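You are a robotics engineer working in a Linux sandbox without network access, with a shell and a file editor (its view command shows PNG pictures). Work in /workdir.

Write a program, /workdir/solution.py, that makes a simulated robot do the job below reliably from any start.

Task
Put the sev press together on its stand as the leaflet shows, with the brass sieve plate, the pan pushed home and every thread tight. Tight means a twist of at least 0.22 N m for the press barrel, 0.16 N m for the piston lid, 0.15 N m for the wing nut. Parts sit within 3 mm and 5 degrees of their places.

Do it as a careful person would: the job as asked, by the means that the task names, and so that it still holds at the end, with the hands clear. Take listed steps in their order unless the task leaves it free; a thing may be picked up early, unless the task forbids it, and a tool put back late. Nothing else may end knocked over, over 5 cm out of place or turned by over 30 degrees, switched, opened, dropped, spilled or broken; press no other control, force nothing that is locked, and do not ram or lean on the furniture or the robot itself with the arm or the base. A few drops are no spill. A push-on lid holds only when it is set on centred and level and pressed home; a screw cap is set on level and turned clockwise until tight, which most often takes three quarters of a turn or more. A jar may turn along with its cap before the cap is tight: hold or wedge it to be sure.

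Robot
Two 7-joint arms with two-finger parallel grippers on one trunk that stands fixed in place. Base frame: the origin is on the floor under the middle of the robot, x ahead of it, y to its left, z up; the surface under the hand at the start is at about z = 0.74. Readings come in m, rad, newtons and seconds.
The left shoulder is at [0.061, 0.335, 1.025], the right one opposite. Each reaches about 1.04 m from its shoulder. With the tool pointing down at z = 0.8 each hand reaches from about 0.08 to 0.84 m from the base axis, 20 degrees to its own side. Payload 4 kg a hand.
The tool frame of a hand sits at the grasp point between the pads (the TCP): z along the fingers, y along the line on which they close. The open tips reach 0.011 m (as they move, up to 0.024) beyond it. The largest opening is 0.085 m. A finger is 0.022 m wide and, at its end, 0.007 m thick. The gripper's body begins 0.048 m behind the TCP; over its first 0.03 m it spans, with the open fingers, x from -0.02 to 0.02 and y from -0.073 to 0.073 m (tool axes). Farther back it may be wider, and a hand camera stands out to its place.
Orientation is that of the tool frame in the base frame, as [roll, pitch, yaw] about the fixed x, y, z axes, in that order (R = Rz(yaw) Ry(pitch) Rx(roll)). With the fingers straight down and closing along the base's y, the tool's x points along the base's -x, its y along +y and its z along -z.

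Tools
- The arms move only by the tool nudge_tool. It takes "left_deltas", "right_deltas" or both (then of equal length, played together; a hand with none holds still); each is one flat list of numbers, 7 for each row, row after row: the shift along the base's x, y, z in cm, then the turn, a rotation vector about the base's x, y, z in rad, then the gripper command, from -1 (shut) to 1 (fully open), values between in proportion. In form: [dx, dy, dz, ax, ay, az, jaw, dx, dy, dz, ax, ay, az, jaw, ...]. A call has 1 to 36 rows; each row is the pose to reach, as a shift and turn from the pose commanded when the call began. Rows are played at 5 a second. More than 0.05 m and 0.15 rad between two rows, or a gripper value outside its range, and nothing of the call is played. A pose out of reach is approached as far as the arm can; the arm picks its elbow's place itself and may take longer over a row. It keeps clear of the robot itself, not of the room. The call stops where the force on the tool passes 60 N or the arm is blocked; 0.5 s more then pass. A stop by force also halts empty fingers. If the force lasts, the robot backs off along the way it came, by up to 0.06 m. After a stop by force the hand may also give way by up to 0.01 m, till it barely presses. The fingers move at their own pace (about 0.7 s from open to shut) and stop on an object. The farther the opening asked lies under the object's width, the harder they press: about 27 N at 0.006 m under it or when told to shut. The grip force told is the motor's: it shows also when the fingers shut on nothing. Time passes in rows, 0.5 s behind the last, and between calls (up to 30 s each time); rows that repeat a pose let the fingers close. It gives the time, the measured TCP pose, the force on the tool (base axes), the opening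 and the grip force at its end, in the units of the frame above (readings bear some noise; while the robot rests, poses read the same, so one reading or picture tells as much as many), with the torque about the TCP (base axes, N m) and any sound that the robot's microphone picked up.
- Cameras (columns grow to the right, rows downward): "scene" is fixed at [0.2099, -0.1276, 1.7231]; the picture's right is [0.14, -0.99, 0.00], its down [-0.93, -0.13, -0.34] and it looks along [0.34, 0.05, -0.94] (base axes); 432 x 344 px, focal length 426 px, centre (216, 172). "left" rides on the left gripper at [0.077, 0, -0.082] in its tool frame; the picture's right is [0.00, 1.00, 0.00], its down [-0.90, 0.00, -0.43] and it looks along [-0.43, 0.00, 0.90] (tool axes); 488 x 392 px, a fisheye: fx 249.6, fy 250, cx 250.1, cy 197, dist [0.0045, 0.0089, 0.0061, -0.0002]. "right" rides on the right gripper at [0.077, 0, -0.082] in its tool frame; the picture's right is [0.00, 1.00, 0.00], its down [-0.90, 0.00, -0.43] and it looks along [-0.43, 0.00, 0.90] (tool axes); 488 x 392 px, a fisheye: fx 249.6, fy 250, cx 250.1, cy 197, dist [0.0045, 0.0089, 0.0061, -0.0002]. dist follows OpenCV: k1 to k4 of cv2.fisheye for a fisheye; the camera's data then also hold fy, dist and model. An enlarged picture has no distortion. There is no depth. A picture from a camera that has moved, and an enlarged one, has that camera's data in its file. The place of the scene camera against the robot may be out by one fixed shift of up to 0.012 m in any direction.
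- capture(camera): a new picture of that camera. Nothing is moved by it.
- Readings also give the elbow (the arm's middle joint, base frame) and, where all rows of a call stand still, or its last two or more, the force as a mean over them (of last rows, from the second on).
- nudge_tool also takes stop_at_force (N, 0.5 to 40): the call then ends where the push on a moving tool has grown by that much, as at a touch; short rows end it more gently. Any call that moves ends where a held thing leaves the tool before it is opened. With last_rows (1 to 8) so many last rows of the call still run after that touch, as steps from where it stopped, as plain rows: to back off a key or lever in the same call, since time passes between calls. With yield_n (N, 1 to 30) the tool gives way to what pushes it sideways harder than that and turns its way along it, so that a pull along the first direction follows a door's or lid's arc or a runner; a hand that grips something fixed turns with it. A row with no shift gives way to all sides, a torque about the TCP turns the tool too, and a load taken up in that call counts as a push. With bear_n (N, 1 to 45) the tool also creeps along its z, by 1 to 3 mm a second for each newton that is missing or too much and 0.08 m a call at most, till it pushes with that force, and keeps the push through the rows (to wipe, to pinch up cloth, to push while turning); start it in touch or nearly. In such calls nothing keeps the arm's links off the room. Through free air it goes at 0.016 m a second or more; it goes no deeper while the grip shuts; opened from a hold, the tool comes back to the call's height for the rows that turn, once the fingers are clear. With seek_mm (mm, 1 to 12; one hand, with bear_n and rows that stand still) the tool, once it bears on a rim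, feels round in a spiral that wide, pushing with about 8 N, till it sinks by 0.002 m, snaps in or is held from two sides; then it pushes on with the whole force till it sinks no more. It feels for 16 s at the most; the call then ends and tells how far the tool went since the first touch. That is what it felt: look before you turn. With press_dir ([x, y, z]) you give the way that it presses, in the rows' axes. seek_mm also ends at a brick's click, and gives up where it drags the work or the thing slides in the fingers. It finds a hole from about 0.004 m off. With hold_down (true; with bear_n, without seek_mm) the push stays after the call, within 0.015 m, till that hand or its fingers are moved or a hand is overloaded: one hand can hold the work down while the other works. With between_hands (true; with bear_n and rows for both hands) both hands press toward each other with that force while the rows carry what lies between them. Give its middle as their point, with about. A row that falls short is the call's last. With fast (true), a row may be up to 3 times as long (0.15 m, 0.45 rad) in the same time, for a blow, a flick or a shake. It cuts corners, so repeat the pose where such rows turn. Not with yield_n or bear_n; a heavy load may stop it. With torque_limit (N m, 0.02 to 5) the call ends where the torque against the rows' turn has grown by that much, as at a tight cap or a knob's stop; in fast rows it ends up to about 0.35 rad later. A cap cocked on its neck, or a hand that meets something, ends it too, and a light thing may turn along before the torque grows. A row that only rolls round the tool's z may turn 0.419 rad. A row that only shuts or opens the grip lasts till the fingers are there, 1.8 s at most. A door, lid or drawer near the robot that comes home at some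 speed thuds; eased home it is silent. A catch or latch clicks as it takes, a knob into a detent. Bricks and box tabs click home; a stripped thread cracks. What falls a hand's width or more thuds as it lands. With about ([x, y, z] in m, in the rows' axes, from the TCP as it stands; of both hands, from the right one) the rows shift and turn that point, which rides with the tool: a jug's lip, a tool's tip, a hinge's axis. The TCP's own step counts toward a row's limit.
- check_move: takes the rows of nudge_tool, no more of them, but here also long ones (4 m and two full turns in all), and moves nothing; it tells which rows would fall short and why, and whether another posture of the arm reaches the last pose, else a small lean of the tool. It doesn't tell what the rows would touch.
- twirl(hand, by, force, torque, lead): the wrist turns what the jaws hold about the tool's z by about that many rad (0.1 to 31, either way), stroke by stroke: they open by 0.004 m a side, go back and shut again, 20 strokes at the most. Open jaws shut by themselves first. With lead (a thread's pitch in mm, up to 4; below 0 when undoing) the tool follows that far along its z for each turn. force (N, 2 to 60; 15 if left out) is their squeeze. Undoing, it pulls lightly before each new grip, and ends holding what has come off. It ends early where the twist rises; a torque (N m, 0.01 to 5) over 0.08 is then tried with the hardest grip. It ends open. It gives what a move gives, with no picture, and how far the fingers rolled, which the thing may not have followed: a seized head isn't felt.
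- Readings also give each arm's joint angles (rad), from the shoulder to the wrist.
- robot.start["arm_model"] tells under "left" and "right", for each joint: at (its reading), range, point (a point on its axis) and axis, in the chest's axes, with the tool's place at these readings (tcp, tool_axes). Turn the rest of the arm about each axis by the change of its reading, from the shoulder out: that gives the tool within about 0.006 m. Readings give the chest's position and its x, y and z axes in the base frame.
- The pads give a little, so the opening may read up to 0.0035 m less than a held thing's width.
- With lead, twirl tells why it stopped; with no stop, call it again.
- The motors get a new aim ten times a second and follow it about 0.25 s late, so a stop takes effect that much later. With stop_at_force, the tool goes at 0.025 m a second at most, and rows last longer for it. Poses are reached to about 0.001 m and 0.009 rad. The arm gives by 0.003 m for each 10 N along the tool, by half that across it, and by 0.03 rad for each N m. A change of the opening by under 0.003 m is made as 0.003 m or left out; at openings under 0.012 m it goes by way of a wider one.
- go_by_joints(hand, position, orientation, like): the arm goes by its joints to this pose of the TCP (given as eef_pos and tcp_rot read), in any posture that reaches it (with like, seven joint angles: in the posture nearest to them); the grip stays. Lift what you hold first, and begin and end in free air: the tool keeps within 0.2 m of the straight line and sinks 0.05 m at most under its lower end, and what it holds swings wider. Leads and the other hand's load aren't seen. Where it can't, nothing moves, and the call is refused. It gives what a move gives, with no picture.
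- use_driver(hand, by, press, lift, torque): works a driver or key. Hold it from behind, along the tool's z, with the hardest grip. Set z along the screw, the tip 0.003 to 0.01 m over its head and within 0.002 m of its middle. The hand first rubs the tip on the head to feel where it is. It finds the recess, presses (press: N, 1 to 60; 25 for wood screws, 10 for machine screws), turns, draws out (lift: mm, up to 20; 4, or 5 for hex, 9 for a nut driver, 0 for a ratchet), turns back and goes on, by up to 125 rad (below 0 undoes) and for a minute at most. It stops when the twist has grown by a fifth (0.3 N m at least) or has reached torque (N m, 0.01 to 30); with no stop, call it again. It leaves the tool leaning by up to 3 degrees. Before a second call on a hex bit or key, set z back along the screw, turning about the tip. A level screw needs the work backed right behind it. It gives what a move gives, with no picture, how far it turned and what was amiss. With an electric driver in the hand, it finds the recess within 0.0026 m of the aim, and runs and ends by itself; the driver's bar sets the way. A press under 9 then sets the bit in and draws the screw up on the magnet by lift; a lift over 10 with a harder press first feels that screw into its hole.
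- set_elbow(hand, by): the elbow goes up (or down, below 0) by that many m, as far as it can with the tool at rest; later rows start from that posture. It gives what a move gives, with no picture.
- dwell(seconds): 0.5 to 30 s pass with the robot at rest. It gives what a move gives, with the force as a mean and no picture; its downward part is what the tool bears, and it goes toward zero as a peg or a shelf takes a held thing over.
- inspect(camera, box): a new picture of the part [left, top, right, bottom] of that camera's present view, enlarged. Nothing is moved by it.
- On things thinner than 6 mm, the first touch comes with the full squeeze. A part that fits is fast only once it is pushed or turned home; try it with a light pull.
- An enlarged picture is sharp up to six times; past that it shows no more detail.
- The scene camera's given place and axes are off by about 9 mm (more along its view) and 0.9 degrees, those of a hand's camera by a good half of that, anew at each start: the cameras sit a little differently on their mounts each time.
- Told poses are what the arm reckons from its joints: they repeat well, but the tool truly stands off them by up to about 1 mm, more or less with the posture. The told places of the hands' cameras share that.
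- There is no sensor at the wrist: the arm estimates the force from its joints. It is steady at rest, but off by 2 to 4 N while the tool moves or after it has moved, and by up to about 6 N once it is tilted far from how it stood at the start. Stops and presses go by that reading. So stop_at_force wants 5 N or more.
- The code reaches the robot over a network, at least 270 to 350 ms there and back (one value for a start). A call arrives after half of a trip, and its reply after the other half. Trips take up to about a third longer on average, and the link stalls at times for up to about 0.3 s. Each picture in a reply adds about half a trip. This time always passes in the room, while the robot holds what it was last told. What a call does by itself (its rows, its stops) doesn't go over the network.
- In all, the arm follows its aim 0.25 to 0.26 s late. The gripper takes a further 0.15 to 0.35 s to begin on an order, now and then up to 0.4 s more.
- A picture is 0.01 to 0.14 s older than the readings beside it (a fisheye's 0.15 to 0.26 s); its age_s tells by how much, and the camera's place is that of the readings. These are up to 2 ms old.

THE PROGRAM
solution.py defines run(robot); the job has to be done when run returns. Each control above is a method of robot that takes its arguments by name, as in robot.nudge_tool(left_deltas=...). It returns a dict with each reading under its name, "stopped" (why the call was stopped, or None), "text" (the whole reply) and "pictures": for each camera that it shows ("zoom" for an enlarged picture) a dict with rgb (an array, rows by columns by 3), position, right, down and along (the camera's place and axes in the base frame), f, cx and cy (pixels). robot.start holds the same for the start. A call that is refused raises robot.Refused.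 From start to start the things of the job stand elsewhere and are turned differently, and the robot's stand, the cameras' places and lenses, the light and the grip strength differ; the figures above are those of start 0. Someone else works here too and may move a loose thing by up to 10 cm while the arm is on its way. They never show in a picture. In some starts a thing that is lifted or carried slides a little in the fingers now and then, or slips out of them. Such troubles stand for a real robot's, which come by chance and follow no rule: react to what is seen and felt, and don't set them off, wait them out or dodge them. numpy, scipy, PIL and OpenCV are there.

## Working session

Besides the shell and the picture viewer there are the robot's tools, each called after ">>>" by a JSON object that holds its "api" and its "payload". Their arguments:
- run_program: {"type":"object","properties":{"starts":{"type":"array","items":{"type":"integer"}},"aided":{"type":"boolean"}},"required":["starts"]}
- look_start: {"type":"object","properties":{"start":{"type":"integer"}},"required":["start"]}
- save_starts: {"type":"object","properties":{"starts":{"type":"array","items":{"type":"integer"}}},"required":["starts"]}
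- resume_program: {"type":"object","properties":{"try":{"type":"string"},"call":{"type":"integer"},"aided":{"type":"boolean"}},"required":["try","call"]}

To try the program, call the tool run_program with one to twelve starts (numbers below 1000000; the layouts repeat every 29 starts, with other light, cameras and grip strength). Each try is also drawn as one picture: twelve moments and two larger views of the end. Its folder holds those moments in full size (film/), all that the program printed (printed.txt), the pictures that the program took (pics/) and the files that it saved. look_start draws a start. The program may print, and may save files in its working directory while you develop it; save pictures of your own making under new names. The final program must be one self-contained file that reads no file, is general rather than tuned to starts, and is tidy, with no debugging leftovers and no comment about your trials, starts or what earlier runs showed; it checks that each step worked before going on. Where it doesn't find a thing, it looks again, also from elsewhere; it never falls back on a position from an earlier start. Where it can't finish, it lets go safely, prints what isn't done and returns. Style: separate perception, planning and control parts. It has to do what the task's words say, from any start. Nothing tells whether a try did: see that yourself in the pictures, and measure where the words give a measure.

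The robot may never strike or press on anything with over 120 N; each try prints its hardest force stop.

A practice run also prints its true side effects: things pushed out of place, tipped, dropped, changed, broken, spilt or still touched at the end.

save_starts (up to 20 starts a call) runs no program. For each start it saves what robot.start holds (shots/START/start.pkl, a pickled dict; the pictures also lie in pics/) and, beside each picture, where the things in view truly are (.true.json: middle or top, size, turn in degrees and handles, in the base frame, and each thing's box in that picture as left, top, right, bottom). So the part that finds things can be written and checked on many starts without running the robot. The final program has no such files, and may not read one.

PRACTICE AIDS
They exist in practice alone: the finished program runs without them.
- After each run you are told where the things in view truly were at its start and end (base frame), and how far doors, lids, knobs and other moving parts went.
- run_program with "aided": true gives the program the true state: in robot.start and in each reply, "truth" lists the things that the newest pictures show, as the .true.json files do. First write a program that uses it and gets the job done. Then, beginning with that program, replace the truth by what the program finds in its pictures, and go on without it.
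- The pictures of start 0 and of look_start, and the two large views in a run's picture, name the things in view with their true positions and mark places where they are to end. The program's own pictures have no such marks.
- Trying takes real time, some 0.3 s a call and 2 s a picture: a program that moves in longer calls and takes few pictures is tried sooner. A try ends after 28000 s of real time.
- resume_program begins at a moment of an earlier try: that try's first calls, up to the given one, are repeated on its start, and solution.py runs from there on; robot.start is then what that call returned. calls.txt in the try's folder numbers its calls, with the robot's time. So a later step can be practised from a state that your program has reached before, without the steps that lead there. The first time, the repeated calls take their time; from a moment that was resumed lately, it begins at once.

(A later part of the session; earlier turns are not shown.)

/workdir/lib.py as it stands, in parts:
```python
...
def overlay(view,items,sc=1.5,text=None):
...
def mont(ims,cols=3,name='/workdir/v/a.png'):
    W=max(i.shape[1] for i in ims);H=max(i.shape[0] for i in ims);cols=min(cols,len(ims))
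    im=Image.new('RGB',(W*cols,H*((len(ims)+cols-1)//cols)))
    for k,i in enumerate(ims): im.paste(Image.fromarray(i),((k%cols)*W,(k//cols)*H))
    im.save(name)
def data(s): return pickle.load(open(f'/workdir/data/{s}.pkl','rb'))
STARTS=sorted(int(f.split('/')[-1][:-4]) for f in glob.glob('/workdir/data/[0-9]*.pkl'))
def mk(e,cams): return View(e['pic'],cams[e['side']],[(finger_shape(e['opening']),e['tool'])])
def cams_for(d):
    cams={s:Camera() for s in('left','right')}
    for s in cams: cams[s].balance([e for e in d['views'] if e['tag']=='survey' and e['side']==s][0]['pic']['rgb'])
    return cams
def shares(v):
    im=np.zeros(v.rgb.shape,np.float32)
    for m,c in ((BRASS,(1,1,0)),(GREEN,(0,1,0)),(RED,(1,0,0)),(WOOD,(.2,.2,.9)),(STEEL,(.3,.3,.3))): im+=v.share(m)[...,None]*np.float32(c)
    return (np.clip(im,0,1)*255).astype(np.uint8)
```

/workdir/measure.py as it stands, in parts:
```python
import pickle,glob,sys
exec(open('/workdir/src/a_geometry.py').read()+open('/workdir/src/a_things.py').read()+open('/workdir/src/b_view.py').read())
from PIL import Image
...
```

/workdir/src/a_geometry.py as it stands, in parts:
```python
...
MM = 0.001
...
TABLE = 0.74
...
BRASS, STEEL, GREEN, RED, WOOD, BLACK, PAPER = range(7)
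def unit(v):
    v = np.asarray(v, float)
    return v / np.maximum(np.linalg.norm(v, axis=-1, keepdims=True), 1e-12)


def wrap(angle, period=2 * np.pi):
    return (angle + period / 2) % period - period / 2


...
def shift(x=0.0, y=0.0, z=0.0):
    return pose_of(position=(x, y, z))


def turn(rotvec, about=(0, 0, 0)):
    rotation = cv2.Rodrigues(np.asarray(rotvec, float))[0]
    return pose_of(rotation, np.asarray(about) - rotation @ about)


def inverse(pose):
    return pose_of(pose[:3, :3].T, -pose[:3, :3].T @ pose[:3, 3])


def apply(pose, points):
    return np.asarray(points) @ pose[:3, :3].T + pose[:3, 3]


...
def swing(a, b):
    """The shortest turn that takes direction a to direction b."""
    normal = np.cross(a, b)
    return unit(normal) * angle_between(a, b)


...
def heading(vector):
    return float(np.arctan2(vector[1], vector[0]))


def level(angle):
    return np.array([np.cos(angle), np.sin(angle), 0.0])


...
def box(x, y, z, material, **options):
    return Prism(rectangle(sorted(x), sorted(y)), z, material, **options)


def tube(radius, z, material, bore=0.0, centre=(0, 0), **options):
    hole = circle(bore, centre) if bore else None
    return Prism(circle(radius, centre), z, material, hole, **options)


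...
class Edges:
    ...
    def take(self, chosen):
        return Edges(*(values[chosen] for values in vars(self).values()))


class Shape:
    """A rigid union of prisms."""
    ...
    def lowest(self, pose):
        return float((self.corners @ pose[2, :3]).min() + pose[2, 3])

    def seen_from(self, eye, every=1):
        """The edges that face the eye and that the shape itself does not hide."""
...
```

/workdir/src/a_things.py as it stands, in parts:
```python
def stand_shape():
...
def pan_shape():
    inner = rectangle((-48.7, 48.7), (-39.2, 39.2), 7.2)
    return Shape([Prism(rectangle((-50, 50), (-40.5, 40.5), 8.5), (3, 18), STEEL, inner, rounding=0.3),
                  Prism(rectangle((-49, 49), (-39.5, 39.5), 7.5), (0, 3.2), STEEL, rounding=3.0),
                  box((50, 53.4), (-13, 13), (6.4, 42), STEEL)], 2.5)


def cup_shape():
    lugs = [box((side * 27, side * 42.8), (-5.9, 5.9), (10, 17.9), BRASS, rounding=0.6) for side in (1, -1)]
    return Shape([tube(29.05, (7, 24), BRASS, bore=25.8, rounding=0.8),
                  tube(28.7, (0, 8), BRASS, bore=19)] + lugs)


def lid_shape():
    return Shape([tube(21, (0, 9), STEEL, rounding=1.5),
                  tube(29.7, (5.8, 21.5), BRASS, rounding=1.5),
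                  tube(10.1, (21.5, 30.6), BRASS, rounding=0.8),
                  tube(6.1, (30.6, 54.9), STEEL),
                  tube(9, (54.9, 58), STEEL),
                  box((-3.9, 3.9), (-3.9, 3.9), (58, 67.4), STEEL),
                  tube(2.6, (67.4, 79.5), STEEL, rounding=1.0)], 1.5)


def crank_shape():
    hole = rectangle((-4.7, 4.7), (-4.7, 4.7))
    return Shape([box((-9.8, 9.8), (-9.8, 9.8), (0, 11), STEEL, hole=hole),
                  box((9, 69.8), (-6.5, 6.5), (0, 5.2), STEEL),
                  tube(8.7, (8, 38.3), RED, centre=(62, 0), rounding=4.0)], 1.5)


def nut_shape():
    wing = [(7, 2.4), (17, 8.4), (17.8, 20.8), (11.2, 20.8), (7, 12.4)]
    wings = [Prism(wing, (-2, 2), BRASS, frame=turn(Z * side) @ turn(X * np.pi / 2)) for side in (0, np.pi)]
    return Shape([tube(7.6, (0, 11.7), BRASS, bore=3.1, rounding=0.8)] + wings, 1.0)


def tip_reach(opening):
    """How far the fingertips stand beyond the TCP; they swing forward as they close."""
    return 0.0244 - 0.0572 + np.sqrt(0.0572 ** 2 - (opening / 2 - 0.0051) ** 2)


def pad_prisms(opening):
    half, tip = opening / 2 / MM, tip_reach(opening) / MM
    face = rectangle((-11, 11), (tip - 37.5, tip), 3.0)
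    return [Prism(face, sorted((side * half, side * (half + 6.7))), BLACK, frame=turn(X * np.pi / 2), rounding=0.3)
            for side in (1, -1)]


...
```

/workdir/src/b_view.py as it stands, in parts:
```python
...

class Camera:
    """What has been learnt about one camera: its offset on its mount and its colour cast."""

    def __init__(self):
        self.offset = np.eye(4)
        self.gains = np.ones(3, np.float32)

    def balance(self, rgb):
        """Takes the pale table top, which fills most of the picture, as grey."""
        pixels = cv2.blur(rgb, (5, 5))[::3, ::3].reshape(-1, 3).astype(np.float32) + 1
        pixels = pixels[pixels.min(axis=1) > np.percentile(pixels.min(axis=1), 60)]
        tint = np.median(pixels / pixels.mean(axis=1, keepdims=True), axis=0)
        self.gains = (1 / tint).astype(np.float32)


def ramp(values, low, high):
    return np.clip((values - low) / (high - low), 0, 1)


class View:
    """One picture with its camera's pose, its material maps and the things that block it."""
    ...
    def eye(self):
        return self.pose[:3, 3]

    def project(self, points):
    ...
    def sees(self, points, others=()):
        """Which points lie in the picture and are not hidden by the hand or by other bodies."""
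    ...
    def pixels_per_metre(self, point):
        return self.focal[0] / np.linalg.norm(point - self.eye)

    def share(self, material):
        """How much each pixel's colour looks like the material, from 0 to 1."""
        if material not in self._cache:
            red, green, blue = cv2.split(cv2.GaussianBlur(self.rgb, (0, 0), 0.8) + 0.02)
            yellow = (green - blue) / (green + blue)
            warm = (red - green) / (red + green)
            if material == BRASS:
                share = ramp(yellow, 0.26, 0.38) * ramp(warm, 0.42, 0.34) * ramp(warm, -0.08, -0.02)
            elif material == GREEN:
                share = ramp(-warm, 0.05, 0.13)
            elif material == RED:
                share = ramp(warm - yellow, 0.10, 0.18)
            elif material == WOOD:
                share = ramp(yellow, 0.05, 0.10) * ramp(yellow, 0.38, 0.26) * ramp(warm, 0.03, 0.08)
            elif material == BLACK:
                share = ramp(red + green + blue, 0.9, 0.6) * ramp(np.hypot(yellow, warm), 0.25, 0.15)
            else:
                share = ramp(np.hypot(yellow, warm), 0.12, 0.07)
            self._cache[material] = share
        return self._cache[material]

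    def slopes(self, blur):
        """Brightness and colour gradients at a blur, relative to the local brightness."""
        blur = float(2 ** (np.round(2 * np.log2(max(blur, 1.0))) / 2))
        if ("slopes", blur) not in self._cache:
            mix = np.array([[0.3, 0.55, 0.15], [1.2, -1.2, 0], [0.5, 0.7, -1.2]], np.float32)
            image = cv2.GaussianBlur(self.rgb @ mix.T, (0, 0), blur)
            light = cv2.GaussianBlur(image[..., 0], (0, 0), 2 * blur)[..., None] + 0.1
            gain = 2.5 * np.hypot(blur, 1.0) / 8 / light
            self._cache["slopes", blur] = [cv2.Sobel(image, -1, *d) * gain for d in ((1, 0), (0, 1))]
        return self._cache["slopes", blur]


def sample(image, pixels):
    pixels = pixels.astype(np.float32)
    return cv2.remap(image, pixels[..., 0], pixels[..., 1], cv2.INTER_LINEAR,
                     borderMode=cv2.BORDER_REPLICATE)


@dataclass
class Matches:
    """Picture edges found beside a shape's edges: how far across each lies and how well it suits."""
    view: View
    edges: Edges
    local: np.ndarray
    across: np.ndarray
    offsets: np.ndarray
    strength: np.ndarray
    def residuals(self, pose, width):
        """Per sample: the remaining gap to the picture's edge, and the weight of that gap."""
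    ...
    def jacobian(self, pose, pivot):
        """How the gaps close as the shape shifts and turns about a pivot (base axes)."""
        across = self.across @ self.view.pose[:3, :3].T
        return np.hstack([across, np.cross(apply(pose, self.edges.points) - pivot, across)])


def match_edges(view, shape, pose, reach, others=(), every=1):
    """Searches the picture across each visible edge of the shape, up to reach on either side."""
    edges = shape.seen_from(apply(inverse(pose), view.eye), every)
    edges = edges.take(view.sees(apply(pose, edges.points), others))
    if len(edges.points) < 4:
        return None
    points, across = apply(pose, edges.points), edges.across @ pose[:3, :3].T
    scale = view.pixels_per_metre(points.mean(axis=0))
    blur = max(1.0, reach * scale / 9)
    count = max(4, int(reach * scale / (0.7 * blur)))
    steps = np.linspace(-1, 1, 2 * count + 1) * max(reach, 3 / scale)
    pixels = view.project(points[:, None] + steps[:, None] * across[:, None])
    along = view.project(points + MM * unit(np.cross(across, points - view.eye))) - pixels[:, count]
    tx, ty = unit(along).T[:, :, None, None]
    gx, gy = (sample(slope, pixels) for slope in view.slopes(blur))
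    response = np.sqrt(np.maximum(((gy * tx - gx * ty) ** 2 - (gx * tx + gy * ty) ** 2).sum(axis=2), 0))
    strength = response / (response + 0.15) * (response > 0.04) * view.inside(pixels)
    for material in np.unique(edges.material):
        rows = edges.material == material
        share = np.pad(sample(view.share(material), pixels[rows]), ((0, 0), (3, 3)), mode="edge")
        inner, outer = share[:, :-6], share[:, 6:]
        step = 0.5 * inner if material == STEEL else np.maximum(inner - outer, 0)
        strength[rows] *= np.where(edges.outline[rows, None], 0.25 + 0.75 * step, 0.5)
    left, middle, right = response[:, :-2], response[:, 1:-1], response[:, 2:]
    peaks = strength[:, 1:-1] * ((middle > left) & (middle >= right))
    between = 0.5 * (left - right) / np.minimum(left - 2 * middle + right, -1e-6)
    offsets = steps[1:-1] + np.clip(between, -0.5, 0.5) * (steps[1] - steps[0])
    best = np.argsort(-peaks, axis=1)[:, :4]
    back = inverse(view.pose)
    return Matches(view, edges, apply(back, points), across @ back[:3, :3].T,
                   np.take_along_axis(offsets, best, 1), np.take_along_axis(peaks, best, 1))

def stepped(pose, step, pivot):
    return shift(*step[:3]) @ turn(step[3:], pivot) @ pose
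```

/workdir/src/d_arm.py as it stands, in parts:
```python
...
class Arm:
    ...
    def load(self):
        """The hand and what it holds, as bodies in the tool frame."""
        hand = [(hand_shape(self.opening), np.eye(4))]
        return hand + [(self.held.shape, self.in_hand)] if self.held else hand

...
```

View /workdir/v/a.png

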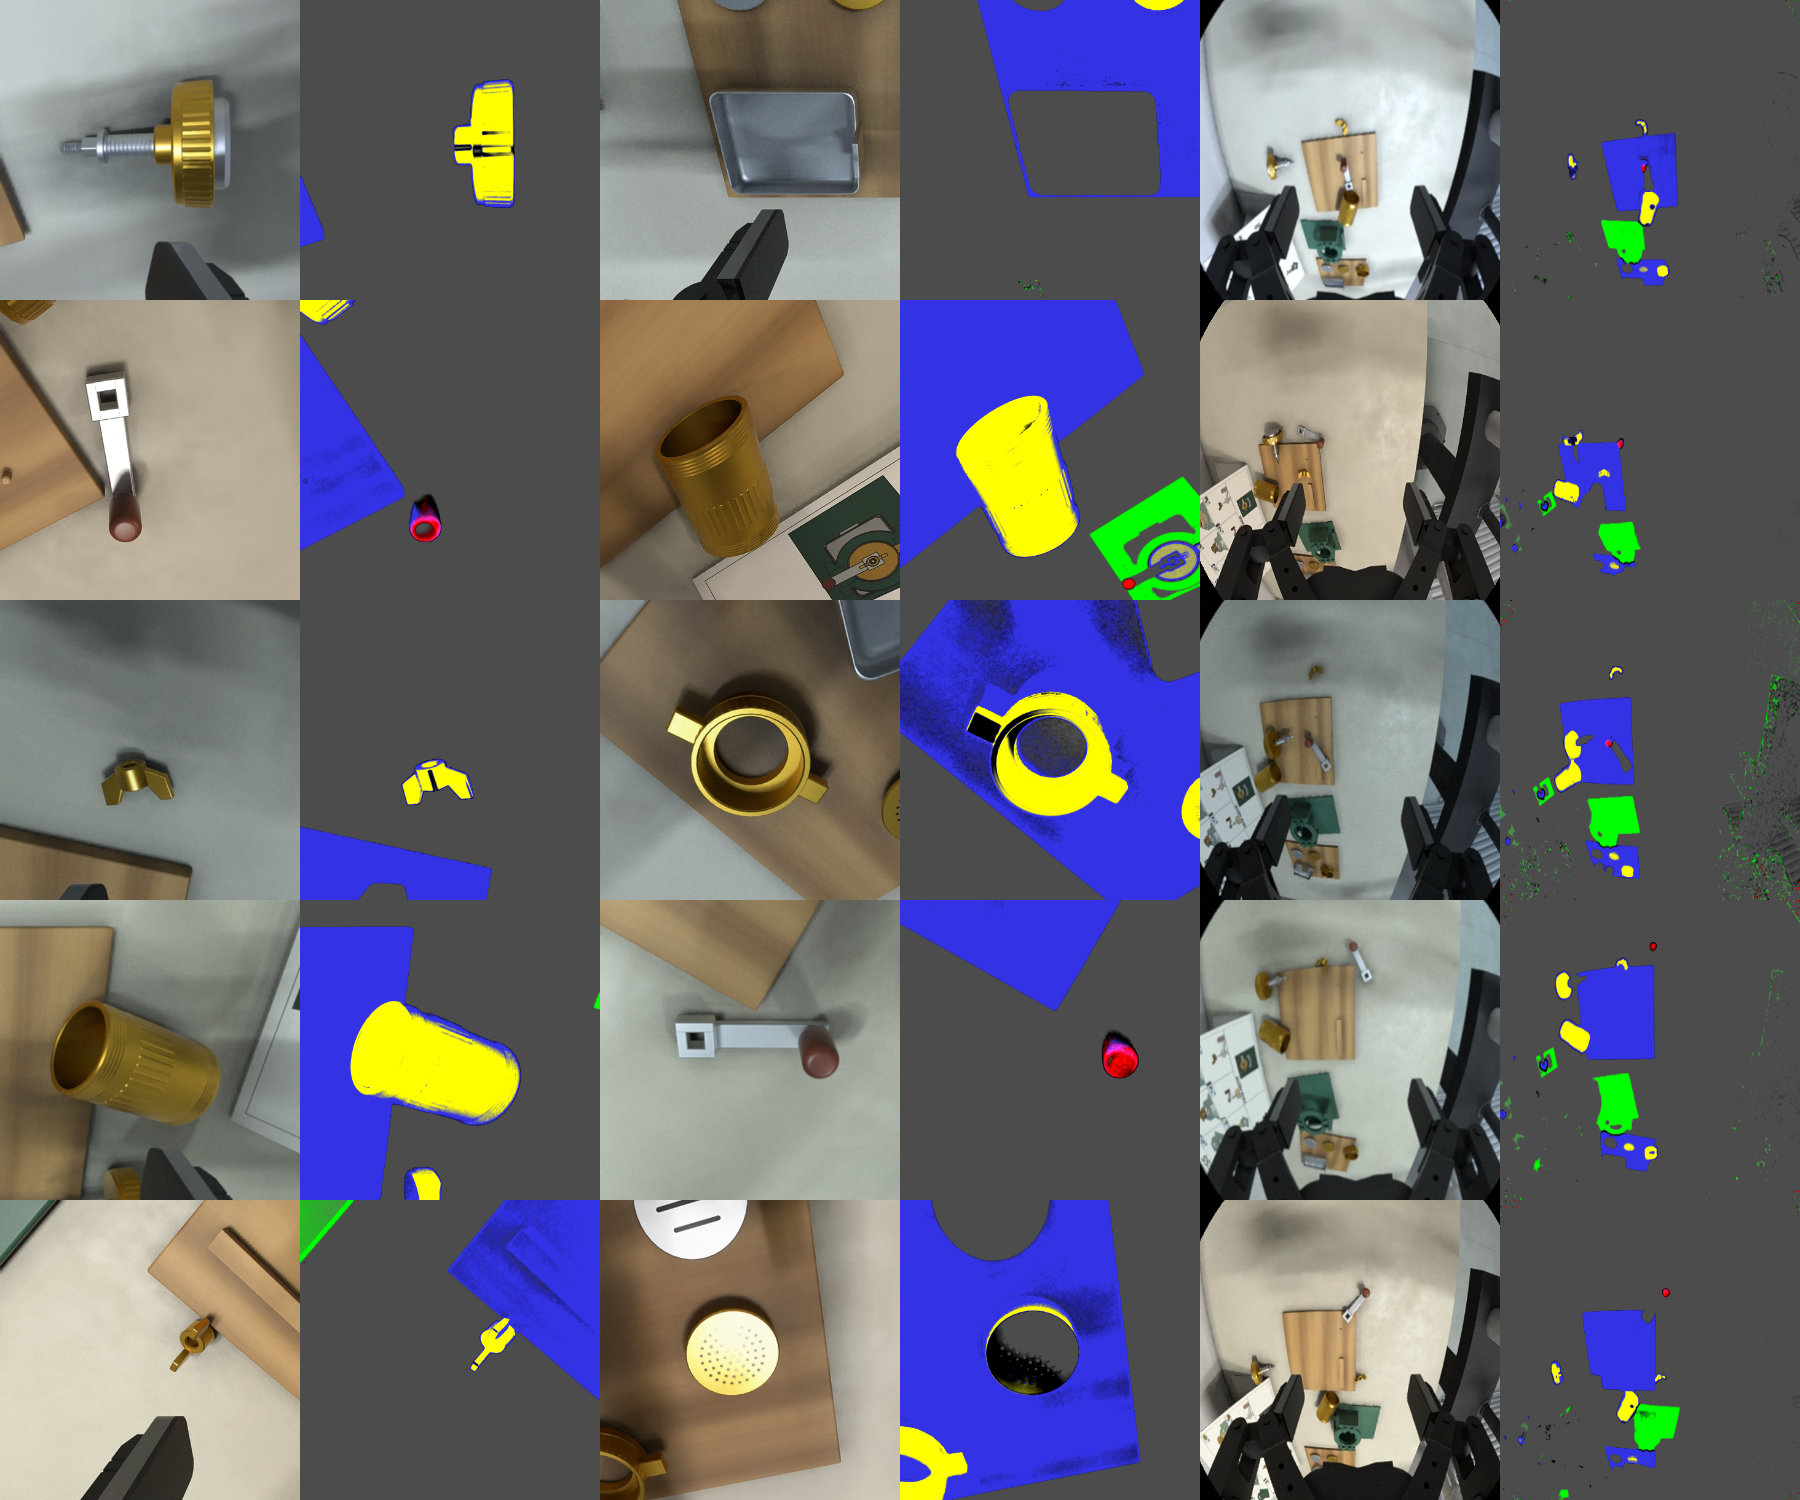

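```bash
cd /workdir && python3 - <<'E'
t=open('src/b_view.py').read()
t=t.replace('''                share = ramp(yellow, 0.26, 0.38) * ramp(warm, 0.42, 0.34) * ramp(warm, -0.08, -0.02)
''','''                matt = ramp(yellow, 0.26, 0.38) * ramp(warm, 0.42, 0.34)
                shine = ramp(yellow, 0.05, 0.10) * ramp(warm, 0.055, 0.03) * ramp(green, 0.7, 0.85)
                share = np.maximum(matt, shine) * ramp(warm, -0.08, -0.04)
''').replace('''                share = ramp(-warm, 0.05, 0.13)
''','''                share = ramp(-warm, 0.06, 0.13) * ramp(yellow, -0.03, 0.02)
''').replace("ramp(warm - yellow, 0.10, 0.18)","ramp(warm - yellow, 0.06, 0.13) * ramp(warm, 0.1, 0.16)")
t=t.replace('''        return self._cache["slopes", blur]
''','''        return self._cache["slopes", blur]

    def ridges(self, blur):
        """Edge strength from 0 to 1 for each of six directions across the edge."""
        blur = float(2 ** (np.round(2 * np.log2(max(blur, 1.0))) / 2))
        if ("ridges", blur) not in self._cache:
            gx, gy = self.slopes(blur)
            response = np.array([edge_response(gx, gy, *level(a)[:2].astype(np.float32))
                                 for a in np.arange(6) * np.pi / 6])
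            self._cache["ridges", blur] = response / (response + 0.15)
        return self._cache["ridges", blur]


def edge_response(gx, gy, nx, ny):
    """How much stronger the gradient is along the direction n than across it."""
    return np.sqrt(np.maximum(((gx * nx + gy * ny) ** 2 - (gy * nx - gx * ny) ** 2).sum(axis=-1), 0))
''')
t=t.replace("    response = np.sqrt(np.maximum(((gy * tx - gx * ty) ** 2 - (gx * tx + gy * ty) ** 2).sum(axis=2), 0))\n","    response = edge_response(gx, gy, -ty, tx)\n")
t=t.replace('''        step = 0.5 * inner if material == STEEL else np.maximum(inner - outer, 0)
        strength[rows] *= np.where(edges.outline[rows, None], 0.25 + 0.75 * step, 0.5)
''','''        strength[rows] *= np.where(edges.outline[rows, None], colour_step(material, inner, outer), 0.5)
''')
t=t.replace('''def match_edges(''','''def colour_step(material, inner, outer):
    """How well the colours on both sides of an outline suit a thing of this material."""
    if material in (STEEL, PAPER):
        return 0.15 + inner * (0.85 - 0.3 * outer)
    return 0.2 + 0.8 * np.maximum(inner - outer, 0)


def match_edges(''')
t+='''

def refine(shape, pose, views, reaches, others=(), spread=LOOSE, axes=np.eye(3), cameras=(), anchors=()):
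    """Fits a pose to the edges in the views, searching up to each reach (mm) in turn.

    spread tells how far the pose may be off along and about the axes. The given cameras' offsets
    are fitted too; anchors are (view, shape, pose) of bodies whose places are known.
    """
    size = 6 + 6 * len(cameras)
    frame = np.kron(np.eye(2), axes)
    prior = np.diag(np.tile([0.01] * 3 + [0.015] * 3, size // 6) ** -2.0)
    prior[:6, :6] = frame @ np.diag(np.asarray(spread, float) ** -2) @ frame.T
    moved = np.zeros(size)
    for reach in np.array(reaches) * MM:
        every = 1 + int(reach / shape.step / 2)
        found = [(match_edges(view, shape, pose, reach, others, every), None) for view in views]
        found += [(match_edges(view, body, place, reach), place) for view, body, place in anchors]
        for width in (reach / 2, reach / 3, reach / 4):
            pivot = apply(pose, shape.centre)
            normal, pull = prior.copy(), -prior @ moved
            for matches, place in found:
                if matches is None:
                    continue
                gaps, weights = matches.residuals(pose if place is None else place, width)
                weights *= 60 / max(len(gaps), 60) / (width ** 2 + (0.3 * MM) ** 2)
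                rows = np.zeros((len(gaps), size))
                if place is None:
                    rows[:, :6] = matches.jacobian(pose, pivot)
                if matches.view.camera in cameras:
                    first = 6 + 6 * cameras.index(matches.view.camera)
                    rows[:, first:first + 6] = -np.hstack([matches.across, np.cross(matches.local, matches.across)])
                normal += rows.T @ (rows * weights[:, None])
                pull += rows.T @ (gaps * weights)
            step = np.linalg.solve(normal, pull)
            moved += step
            pose = stepped(pose, step[:6], pivot)
            for camera, part in zip(cameras, step[6:].reshape(-1, 6)):
                camera.offset = camera.offset @ stepped(np.eye(4), part, np.zeros(3))
    return pose


def agreement(shape, pose, views, others=(), width=0.7 * MM):
    """How much of the shape's visible outline the views bear out, from 0 to 1."""
    scores = []
    for view in views:
        matches = match_edges(view, shape, pose, 2 * width, others)
        if matches is not None and matches.edges.outline.sum() >= 6:
            best = (matches.strength * np.exp(-0.5 * (matches.offsets / width) ** 2)).max(axis=1)
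            weights = np.where(matches.edges.outline, 1.0, 0.15)
            scores.append(np.average(best, weights=weights))
    return float(np.mean(scores)) if scores else 0.0


@functools.lru_cache(maxsize=None)
def outline_from(shape, direction):
    edges = shape.seen_from(shape.centre + max(0.27, 2 * shape.radius) * unit(direction))
    chosen = np.flatnonzero(edges.outline)
    return edges.take(chosen[np.linspace(0, len(chosen) - 1, 64).astype(int)])


def scan(view, shape, poses, offsets, cell):
    """Scores the outline at each pose, shifted by each offset; also gives the share in sight."""
    eyes = [apply(inverse(pose), view.eye) - shape.centre for pose in poses]
    outlines = [outline_from(shape, tuple(np.round(6 * unit(eye)))) for eye in eyes]
    points = np.vstack([apply(pose, edges.points) for pose, edges in zip(poses, outlines)])
    across = np.vstack([edges.across @ pose[:3, :3].T for pose, edges in zip(poses, outlines)])
    materials = np.concatenate([edges.material for edges in outlines])
    visible = view.sees(points)
    scores = np.zeros((len(points), len(offsets)), np.float32)
    for material in np.unique(materials[visible]):
        rows = visible & (materials == material)
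        pixels = view.project(points[rows])
        rates = np.stack([view.project(points[rows] + MM * axis) - pixels for axis in (X, Y, Z)], axis=1) / MM
        outward = view.project(points[rows] + cell * across[rows]) - pixels
        places = pixels[:, None] + offsets @ rates
        ridges = view.ridges(0.6 * cell * view.pixels_per_metre(points[rows][0]))
        sector = np.round(np.arctan2(outward[:, 1], outward[:, 0]) * 6 / np.pi).astype(int) % 6
        column, row = np.moveaxis(np.clip(np.round(places), 0, view.size - 1).astype(int), -1, 0)
        inner, outer = (sample(view.share(material), places + side * outward[:, None]) for side in (-1, 1))
        scores[rows] = ridges[sector[:, None], row, column] * colour_step(material, inner, outer)
    return scores.reshape(len(poses), -1, len(offsets)).mean(axis=1), visible.reshape(len(poses), -1).mean(axis=1)


def search(thing, views, middle, radius, cell, heights, count):
    """The best few resting poses of a thing round a point, as (score, pose)."""
    poses = []
    for rest, turns in thing.rests:
        steps = max(1, int(turns * thing.shape.radius * 2 * np.pi / (3 * cell))) if turns else 1
        poses += [shift(*middle[:2], TABLE) @ turn(Z * 2 * np.pi * turns * k / steps) @ rest for k in range(steps)]
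    line = np.arange(-int(radius / cell), int(radius / cell) + 1) * cell
    offsets = np.array(list(itertools.product(line, line, heights)))
    scans = [scan(view, thing.shape, poses, offsets, cell) for view in views]
    total = sum(scores for scores, _ in scans) / (sum(seen for _, seen in scans)[:, None] + 0.15)
    found = []
    for k in np.argsort(-total.max(axis=1)):
        pose = shift(*offsets[total[k].argmax()]) @ poses[k]
        if all(thing.turn_between(pose, other) > 0.45 for _, other in found):
            found.append((float(total[k].max()), pose))
            if len(found) == count:
                break
    return found
'''
t=t.replace('''class Camera:''','''LOOSE = (0.01, 0.01, 0.01, 0.3, 0.3, 0.3)
RESTING = (0.01, 0.01, 0.001, 0.01, 0.01, 0.2)


class Camera:''')
open('src/b_view.py','w').write(t)
t=open('src/a_things.py').read()
t=t.replace('''def lid_shape():''','''def plate_shape(material):
    return Shape([tube(24.7, (0, 2.7), material, rounding=0.8)], 1.5)


def barrel_shape():
    return Shape([tube(25, (0, 75), BRASS, bore=22.5, rounding=0.8)])


def board_shape(half, fittings=()):
    return Shape([box((-half, half), (-half, half), (0, 10), WOOD, rounding=1.0), *fittings], 5.0)


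def leaflet_shape():
    lean = turn(Y * 0.47)
    return Shape([box((-2, 0), (-210, 210), (0, 297), PAPER, frame=lean)], 6.0)


def lid_shape():''')
t=t.replace('''def tip_reach(''','''@dataclass(eq=False)
class Thing:
    """A thing on the table. folds counts its like turns about z (0: round); tilts are the
    turns from upright in which it can rest."""
    name: str
    shape: Shape
    colour: int
    folds: int = 1
    tilts: tuple = ()
    pose: np.ndarray = None
    fitted: bool = False

    @property
    def body(self):
        return self.shape, self.pose

    @property
    def centre(self):
        return apply(self.pose, self.shape.centre)

    @property
    def upright(self):
        return self.pose[2, 2] > 0.85

    @functools.cached_property
    def rests(self):
        """Each way to rest on z = 0 over the origin, with the share of a turn after which it repeats."""
        rests = []
        for tilt in ((0, 0, 0), *self.tilts):
            pose = turn(np.radians(tilt)) @ shift(*-self.shape.centre)
            turns = 1 if abs(pose[2, 2]) < 0.999 else 1 / self.folds if self.folds else 0
            rests.append((shift(z=-self.shape.lowest(pose)) @ pose, turns))
        return rests

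    def turn_between(self, a, b):
        """The least turn between two poses, allowing for the thing's symmetry."""
        tilt = swing(a[:3, 2], b[:3, 2])
        spin = heading((inverse(turn(tilt) @ a) @ b)[:3, 0])
        return np.hypot(np.linalg.norm(tilt), wrap(spin, 2 * np.pi / self.folds) if self.folds else 0)


def press_things():
    return [Thing("stand", stand_shape(), GREEN),
            Thing("large board", board_shape(110), WOOD, 4),
            Thing("small board", board_shape(100), WOOD, 4),
            Thing("leaflet", leaflet_shape(), PAPER),
            Thing("pan", pan_shape(), STEEL),
            Thing("cup", cup_shape(), BRASS, 2, ((180, 0, 0), (90, 0, 0))),
            Thing("sieve plate", plate_shape(BRASS), BRASS, 0),
            Thing("slot plate", plate_shape(STEEL), STEEL, 0),
            Thing("barrel", barrel_shape(), BRASS, 0, ((90, 0, 0),)),
            Thing("lid", lid_shape(), BRASS, 0, ((90, 0, 0), (115, 0, 0))),
            Thing("crank", crank_shape(), RED, 1, ((90, 0, 0), (-90, 0, 0))),
            Thing("wing nut", nut_shape(), BRASS, 2, ((90, 0, 0), (180, 0, 0)))]


def tip_reach(''')
open('src/a_things.py','w').write(t)
E
cat > t1.py <<'E'
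from lib import *
import os
out={}
for s in STARTS:
    d=data(s); cams=cams_for(d); T={t.name:t for t in press_things()}; st=T['stand']; tr=d['truth']['press stand']
    res=[]
    for side in cams:
        t0=time.time()
        vs=[mk(e,cams) for e in d['views'] if e['tag']=='cal' and e['side']==side]
        pads=[(mk(e,cams),Shape(pad_prisms(e['opening']),1.5),e['tool']) for e in d['views'] if e['tag']=='pads' and e['side']==side]
        for p in pads: p[0].blockers=[]
        f=search(st,vs[1:2],np.array(tr['centre']),0.03,0.004,[0],1)
        pose=refine(st.shape,f[0][1],vs,(16,12,9,6,4),spread=RESTING,cameras=[cams[side]])
        line=f"{s} {side[0]} n{len(vs)} sc{f[0][0]:.2f}"
        for anchors in ((),pads):
            pose=refine(st.shape,pose,vs,(3,2,1.5,1,1),spread=(.01,.01,.005,.01,.01,.2),cameras=[cams[side]],anchors=anchors)
            o=cams[side].offset
            line+=f" | cam {(o[:3,3]*1e3).round(1)} {np.degrees(Rotation.from_matrix(o[:3,:3]).as_rotvec()).round(2)} dpos {((apply(pose,[.0275,0,.037])-tr['centre'])*1e3).round(1)} ag {agreement(st.shape,pose,vs):.2f} pads {[round(agreement(b,p,[v]),2) for v,b,p in pads]}"
        print(line,f'{time.time()-t0:.1f}s')
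    out[s]=(cams,pose)
pickle.dump({s:({k:c.offset for k,c in v[0].items()},v[1]) for s,v in out.items()},open('data/cal.pkl','wb'))
E
python3 t1.py 2>&1 | sed 's/  */ /g'
```

```text
0 l n6 sc0.34 | cam [ 1.9 -4.1 12.9] [ 0.09 0.17 -0.3 ] dpos [-1.7 -0.2 -1.4] ag 0.52 pads [0.21, 0.15] | cam [ 1.2 -2.6 12.1] [ 0.33 0.34 -0.37] dpos [-1.7 -0.2 -0.4] ag 0.51 pads [0.31, 0.19] 1.1s
0 r n6 sc0.40 | cam [ 4.3 -2.7 -4.6] [-0.01 0.12 -0.48] dpos [-0.3 1.2 -0. ] ag 0.26 pads [0.06, 0.09] | cam [ 1.6 -1.7 -2.8] [ 0.27 0.55 -0.16] dpos [-0.2 0.7 -0.4] ag 0.24 pads [0.42, 0.23] 0.8s
2 l n6 sc0.44 | cam [-1.3 3.7 -7.1] [-0.15 -0.08 0.11] dpos [ 0.1 0. -3.4] ag 0.57 pads [0.33, 0.26] | cam [-1.1 4. -8.4] [-0.22 -0.11 0.09] dpos [ 0. 0.1 -2.2] ag 0.57 pads [0.41, 0.31] 0.8s
2 r n6 sc0.49 | cam [5.7 1.2 1.2] [ 0.21 0.16 -0.19] dpos [-0.5 -0.7 -1.7] ag 0.54 pads [0.35, 0.29] | cam [6.6 1.1 0.7] [ 0.14 -0. -0.22] dpos [-0.4 -0.7 -1.3] ag 0.54 pads [0.43, 0.39] 0.8s
4 l n6 sc0.43 | cam [ 0.7 1.9 -11.2] [ 0.12 -0.25 -0.06] dpos [-0.8 1.7 -1.4] ag 0.53 pads [0.12, 0.15] | cam [ -0.9 2.1 -11.4] [ 0.15 0.06 -0.09] dpos [-0.8 1.8 -1.3] ag 0.52 pads [0.21, 0.23] 0.8s
4 r n6 sc0.35 | cam [-1. -0. 10.8] [-0.51 -0. -0.02] dpos [ 1.2 1.2 -0.1] ag 0.52 pads [0.35, 0.19] | cam [-1.4 -0.4 10.5] [-0.6 0.05 0. ] dpos [1.1 1.3 0.1] ag 0.52 pads [0.38, 0.2] 0.8s
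6 l n6 sc0.42 | cam [ 0.6 1.2 -1.6] [0.17 0.3 0.1 ] dpos [-1.4 -1. -1.1] ag 0.58 pads [0.31, 0.22] | cam [ 0.2 2.4 -2.1] [0.33 0.4 0.01] dpos [-1.4 -0.8 -0.4] ag 0.58 pads [0.39, 0.25] 0.8s
6 r n6 sc0.38 | cam [ 3.9 -10.9 -15.4] [-1.47 0.16 0.65] dpos [-7.3 1.3 1.6] ag 0.15 pads [0.06, 0.11] | cam [ 3.7 -4.7 -9.8] [0.33 0.08 0.8 ] dpos [-7.1 1.2 -0.9] ag 0.16 pads [0.31, 0.21] 0.8s
7 l n6 sc0.44 | cam [-4.9 -0.9 5.5] [ 0.27 0.29 -0.33] dpos [-1.7 0.3 -1.9] ag 0.53 pads [0.34, 0.22] | cam [-5.7 -0.2 5.5] [ 0.4 0.44 -0.28] dpos [-1.6 0.3 -1.9] ag 0.52 pads [0.45, 0.29] 0.9s
7 r n6 sc0.44 | cam [ 1. 3.8 -6.1] [0.14 0.61 0.06] dpos [0.8 0.8 0.9] ag 0.55 pads [0.3, 0.2] | cam [ 0.1 3.4 -4.4] [ 0.17 0.81 -0.04] dpos [ 0.9 0.8 -0.5] ag 0.53 pads [0.42, 0.27] 0.8s
8 l n6 sc0.44 | cam [-2.8 1.1 0. ] [-0.54 0.4 -0.1 ] dpos [ 0.9 1. -0.5] ag 0.53 pads [0.29, 0.25] | cam [-3.8 1.4 -0.4] [-0.51 0.59 -0.04] dpos [ 0.9 1. -0.2] ag 0.52 pads [0.44, 0.39] 0.8s
8 r n6 sc0.44 | cam [ -1.7 0.5 -10.4] [ 0.02 -0.03 0.44] dpos [ 1.1 -0.2 1.5] ag 0.56 pads [0.3, 0.26] | cam [ -2.2 0.1 -10.1] [-0.02 0.07 0.41] dpos [ 1.1 -0.2 1.1] ag 0.56 pads [0.33, 0.28] 0.8s
13 l n6 sc0.40 | cam [-0.4 -0.7 2.4] [-0.03 -0.32 0.52] dpos [-0.4 -1. -1.9] ag 0.55 pads [0.19, 0.13] | cam [0.9 0.8 2. ] [ 0.18 -0.58 0.48] dpos [-0.6 -0.9 -1.1] ag 0.52 pads [0.36, 0.31] 0.8s
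13 r n6 sc0.45 | cam [3.1 2.7 2.8] [ 0.48 -0.02 -0.28] dpos [-1.1 0.1 1.3] ag 0.58 pads [0.29, 0.18] | cam [3.4 2.4 3.3] [ 0.47 -0.08 -0.33] dpos [-1. 0.1 0.8] ag 0.57 pads [0.33, 0.21] 0.8s
17 l n6 sc0.45 | cam [-4.2 6.2 0.9] [0.04 0.05 0.41] dpos [ 0.2 0.8 -2.4] ag 0.58 pads [0.33, 0.22] | cam [-4.8 6.3 0.2] [0.01 0.15 0.45] dpos [ 0.3 0.8 -1.9] ag 0.58 pads [0.4, 0.24] 0.9s
17 r n6 sc0.49 | cam [-1. 0.2 -7.4] [-0.03 0.17 0.09] dpos [ 1.1 -0.3 -0.3] ag 0.58 pads [0.4, 0.31] | cam [-1.4 -0.3 -6.9] [-0.08 0.25 0.04] dpos [ 1.1 -0.2 -0.8] ag 0.57 pads [0.43, 0.33] 0.9s
18 l n6 sc0.46 | cam [-3.4 2.3 -1. ] [ 0.06 -0.18 0.11] dpos [-0.9 1.4 -2.7] ag 0.58 pads [0.2, 0.17] | cam [-4.7 2.8 -2.1] [0.06 0.05 0.21] dpos [-0.9 1.4 -1.7] ag 0.57 pads [0.41, 0.29] 0.8s
18 r n6 sc0.50 | cam [-3.7 -1.2 -6.2] [-0.08 0.48 -0.14] dpos [ 0. -0. 0.4] ag 0.60 pads [0.31, 0.25] | cam [-3.9 -1.7 -6.2] [-0.16 0.52 -0.13] dpos [ 0.1 -0. 0.3] ag 0.60 pads [0.32, 0.25] 0.8s
19 l n6 sc0.56 | cam [-5.6 7.5 0.3] [ 0.3 0.15 -0.65] dpos [ 0.5 0.3 -0.8] ag 0.52 pads [0.38, 0.32] | cam [-5.1 6.5 0.4] [ 0.16 0.05 -0.62] dpos [ 0.4 0.2 -1.2] ag 0.51 pads [0.45, 0.4] 0.8s
19 r n6 sc0.49 | cam [-0.7 3.8 2.6] [-0.61 -0. 0.31] dpos [-0.3 -0.5 0.7] ag 0.51 pads [0.29, 0.2] | cam [-0.8 2.3 4. ] [-0.79 0.06 0.17] dpos [-0.3 -0.5 -0.8] ag 0.50 pads [0.34, 0.24] 0.8s
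20 l n6 sc0.39 | cam [ 1. 2.1 -1. ] [ 0.07 0.16 -0.19] dpos [ 0.9 1.6 -2. ] ag 0.55 pads [0.43, 0.24] | cam [ 0.4 1.7 -1.2] [-0.02 0.27 -0.23] dpos [ 0.9 1.6 -1.8] ag 0.54 pads [0.47, 0.27] 0.8s
20 r n6 sc0.38 | cam [ 2.7 -4.1 -0.5] [ 0.33 -0.29 -0. ] dpos [ 0.3 -0.9 0.4] ag 0.57 pads [0.3, 0.3] | cam [ 2.1 -5.3 -0.6] [ 0.08 -0.17 -0.03] dpos [ 0.2 -0.7 0.4] ag 0.57 pads [0.38, 0.37] 0.8s
21 l n6 sc0.34 | cam [ -4.1 -3.3 -14.4] [ 0.11 0.55 -0.1 ] dpos [ 1.4 -1.2 -3.2] ag 0.53 pads [0.04, 0.07] | cam [ -0.9 -2.1 -15.4] [ 0.24 -0.03 -0.22] dpos [ 1. -1.1 -1.7] ag 0.46 pads [0.38, 0.24] 0.8s
21 r n6 sc0.41 | cam [-1.1 -3.6 3.7] [-0.09 -0.29 -0.18] dpos [-0.6 0.4 1.2] ag 0.55 pads [0.12, 0.08] | cam [ 0.4 -4.6 5.1] [-0.16 -0.54 -0.45] dpos [-0.6 0.4 -0.3] ag 0.51 pads [0.43, 0.29] 0.8s
23 l n6 sc0.39 | cam [-6.7 -1.5 -8. ] [-0.62 -0.51 0.26] dpos [-1.5 -0.5 -1.9] ag 0.55 pads [0.21, 0.19] | cam [-6.2 0. -8.2] [-0.38 -0.65 0.39] dpos [-1.6 -0.4 -1.4] ag 0.54 pads [0.3, 0.24] 0.8s
23 r n6 sc0.37 | cam [-2.1 6.7 -0.9] [-0.36 0.02 0.19] dpos [-0.7 0.8 0.1] ag 0.58 pads [0.36, 0.22] | cam [-2.3 6.7 -0.5] [-0.35 0.07 0.16] dpos [-0.7 0.8 -0.2] ag 0.58 pads [0.36, 0.23] 0.8s
25 l n6 sc0.43 | cam [2.3 1.1 0.9] [ 0.29 0.05 -0.39] dpos [ 0.2 0.1 -1. ] ag 0.28 pads [0.2, 0.13] | cam [ 0.8 -0.3 -0. ] [-0.02 0.29 -0.21] dpos [ 0.1 0.2 -0.7] ag 0.27 pads [0.47, 0.36] 0.8s
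25 r n6 sc0.31 | cam [ 5.7 -4.1 9.1] [ 0.35 0.2 -0.27] dpos [ 0.7 -0.2 0.1] ag 0.57 pads [0.35, 0.32] | cam [ 5.2 -4.9 9.3] [ 0.21 0.28 -0.13] dpos [ 0.7 -0.3 -0.2] ag 0.56 pads [0.45, 0.42] 0.8s
```

```bash
cd /workdir && python3 - <<'E'
from lib import *
cal=pickle.load(open('data/cal.pkl','rb')); ims=[]; S=stand_shape()
for s,side in ((0,'right'),(6,'right'),(25,'left')):
    d=data(s); cams=cams_for(d)
    for k in cams: cams[k].offset=cal[s][0][k]
    vs=[mk(e,cams) for e in d['views'] if e['tag']=='cal' and e['side']==side]
    ims+=[overlay(vs[0],[(S,cal[s][1])],0.9),cv2.resize(shares(vs[0]),None,fx=.9,fy=.9)]
    for e in [e for e in d['views'] if e['tag']=='pads' and e['side']==side]:
        v=View(e['pic'],cams[side]); v.raw=(255*(v.raw/255)**0.6).astype(np.uint8); ims.append(overlay(v,[(Shape(pad_prisms(e['opening']),1.5),e['tool'])],0.9))
mont(ims,4)
E
```

```text
(no output)
```

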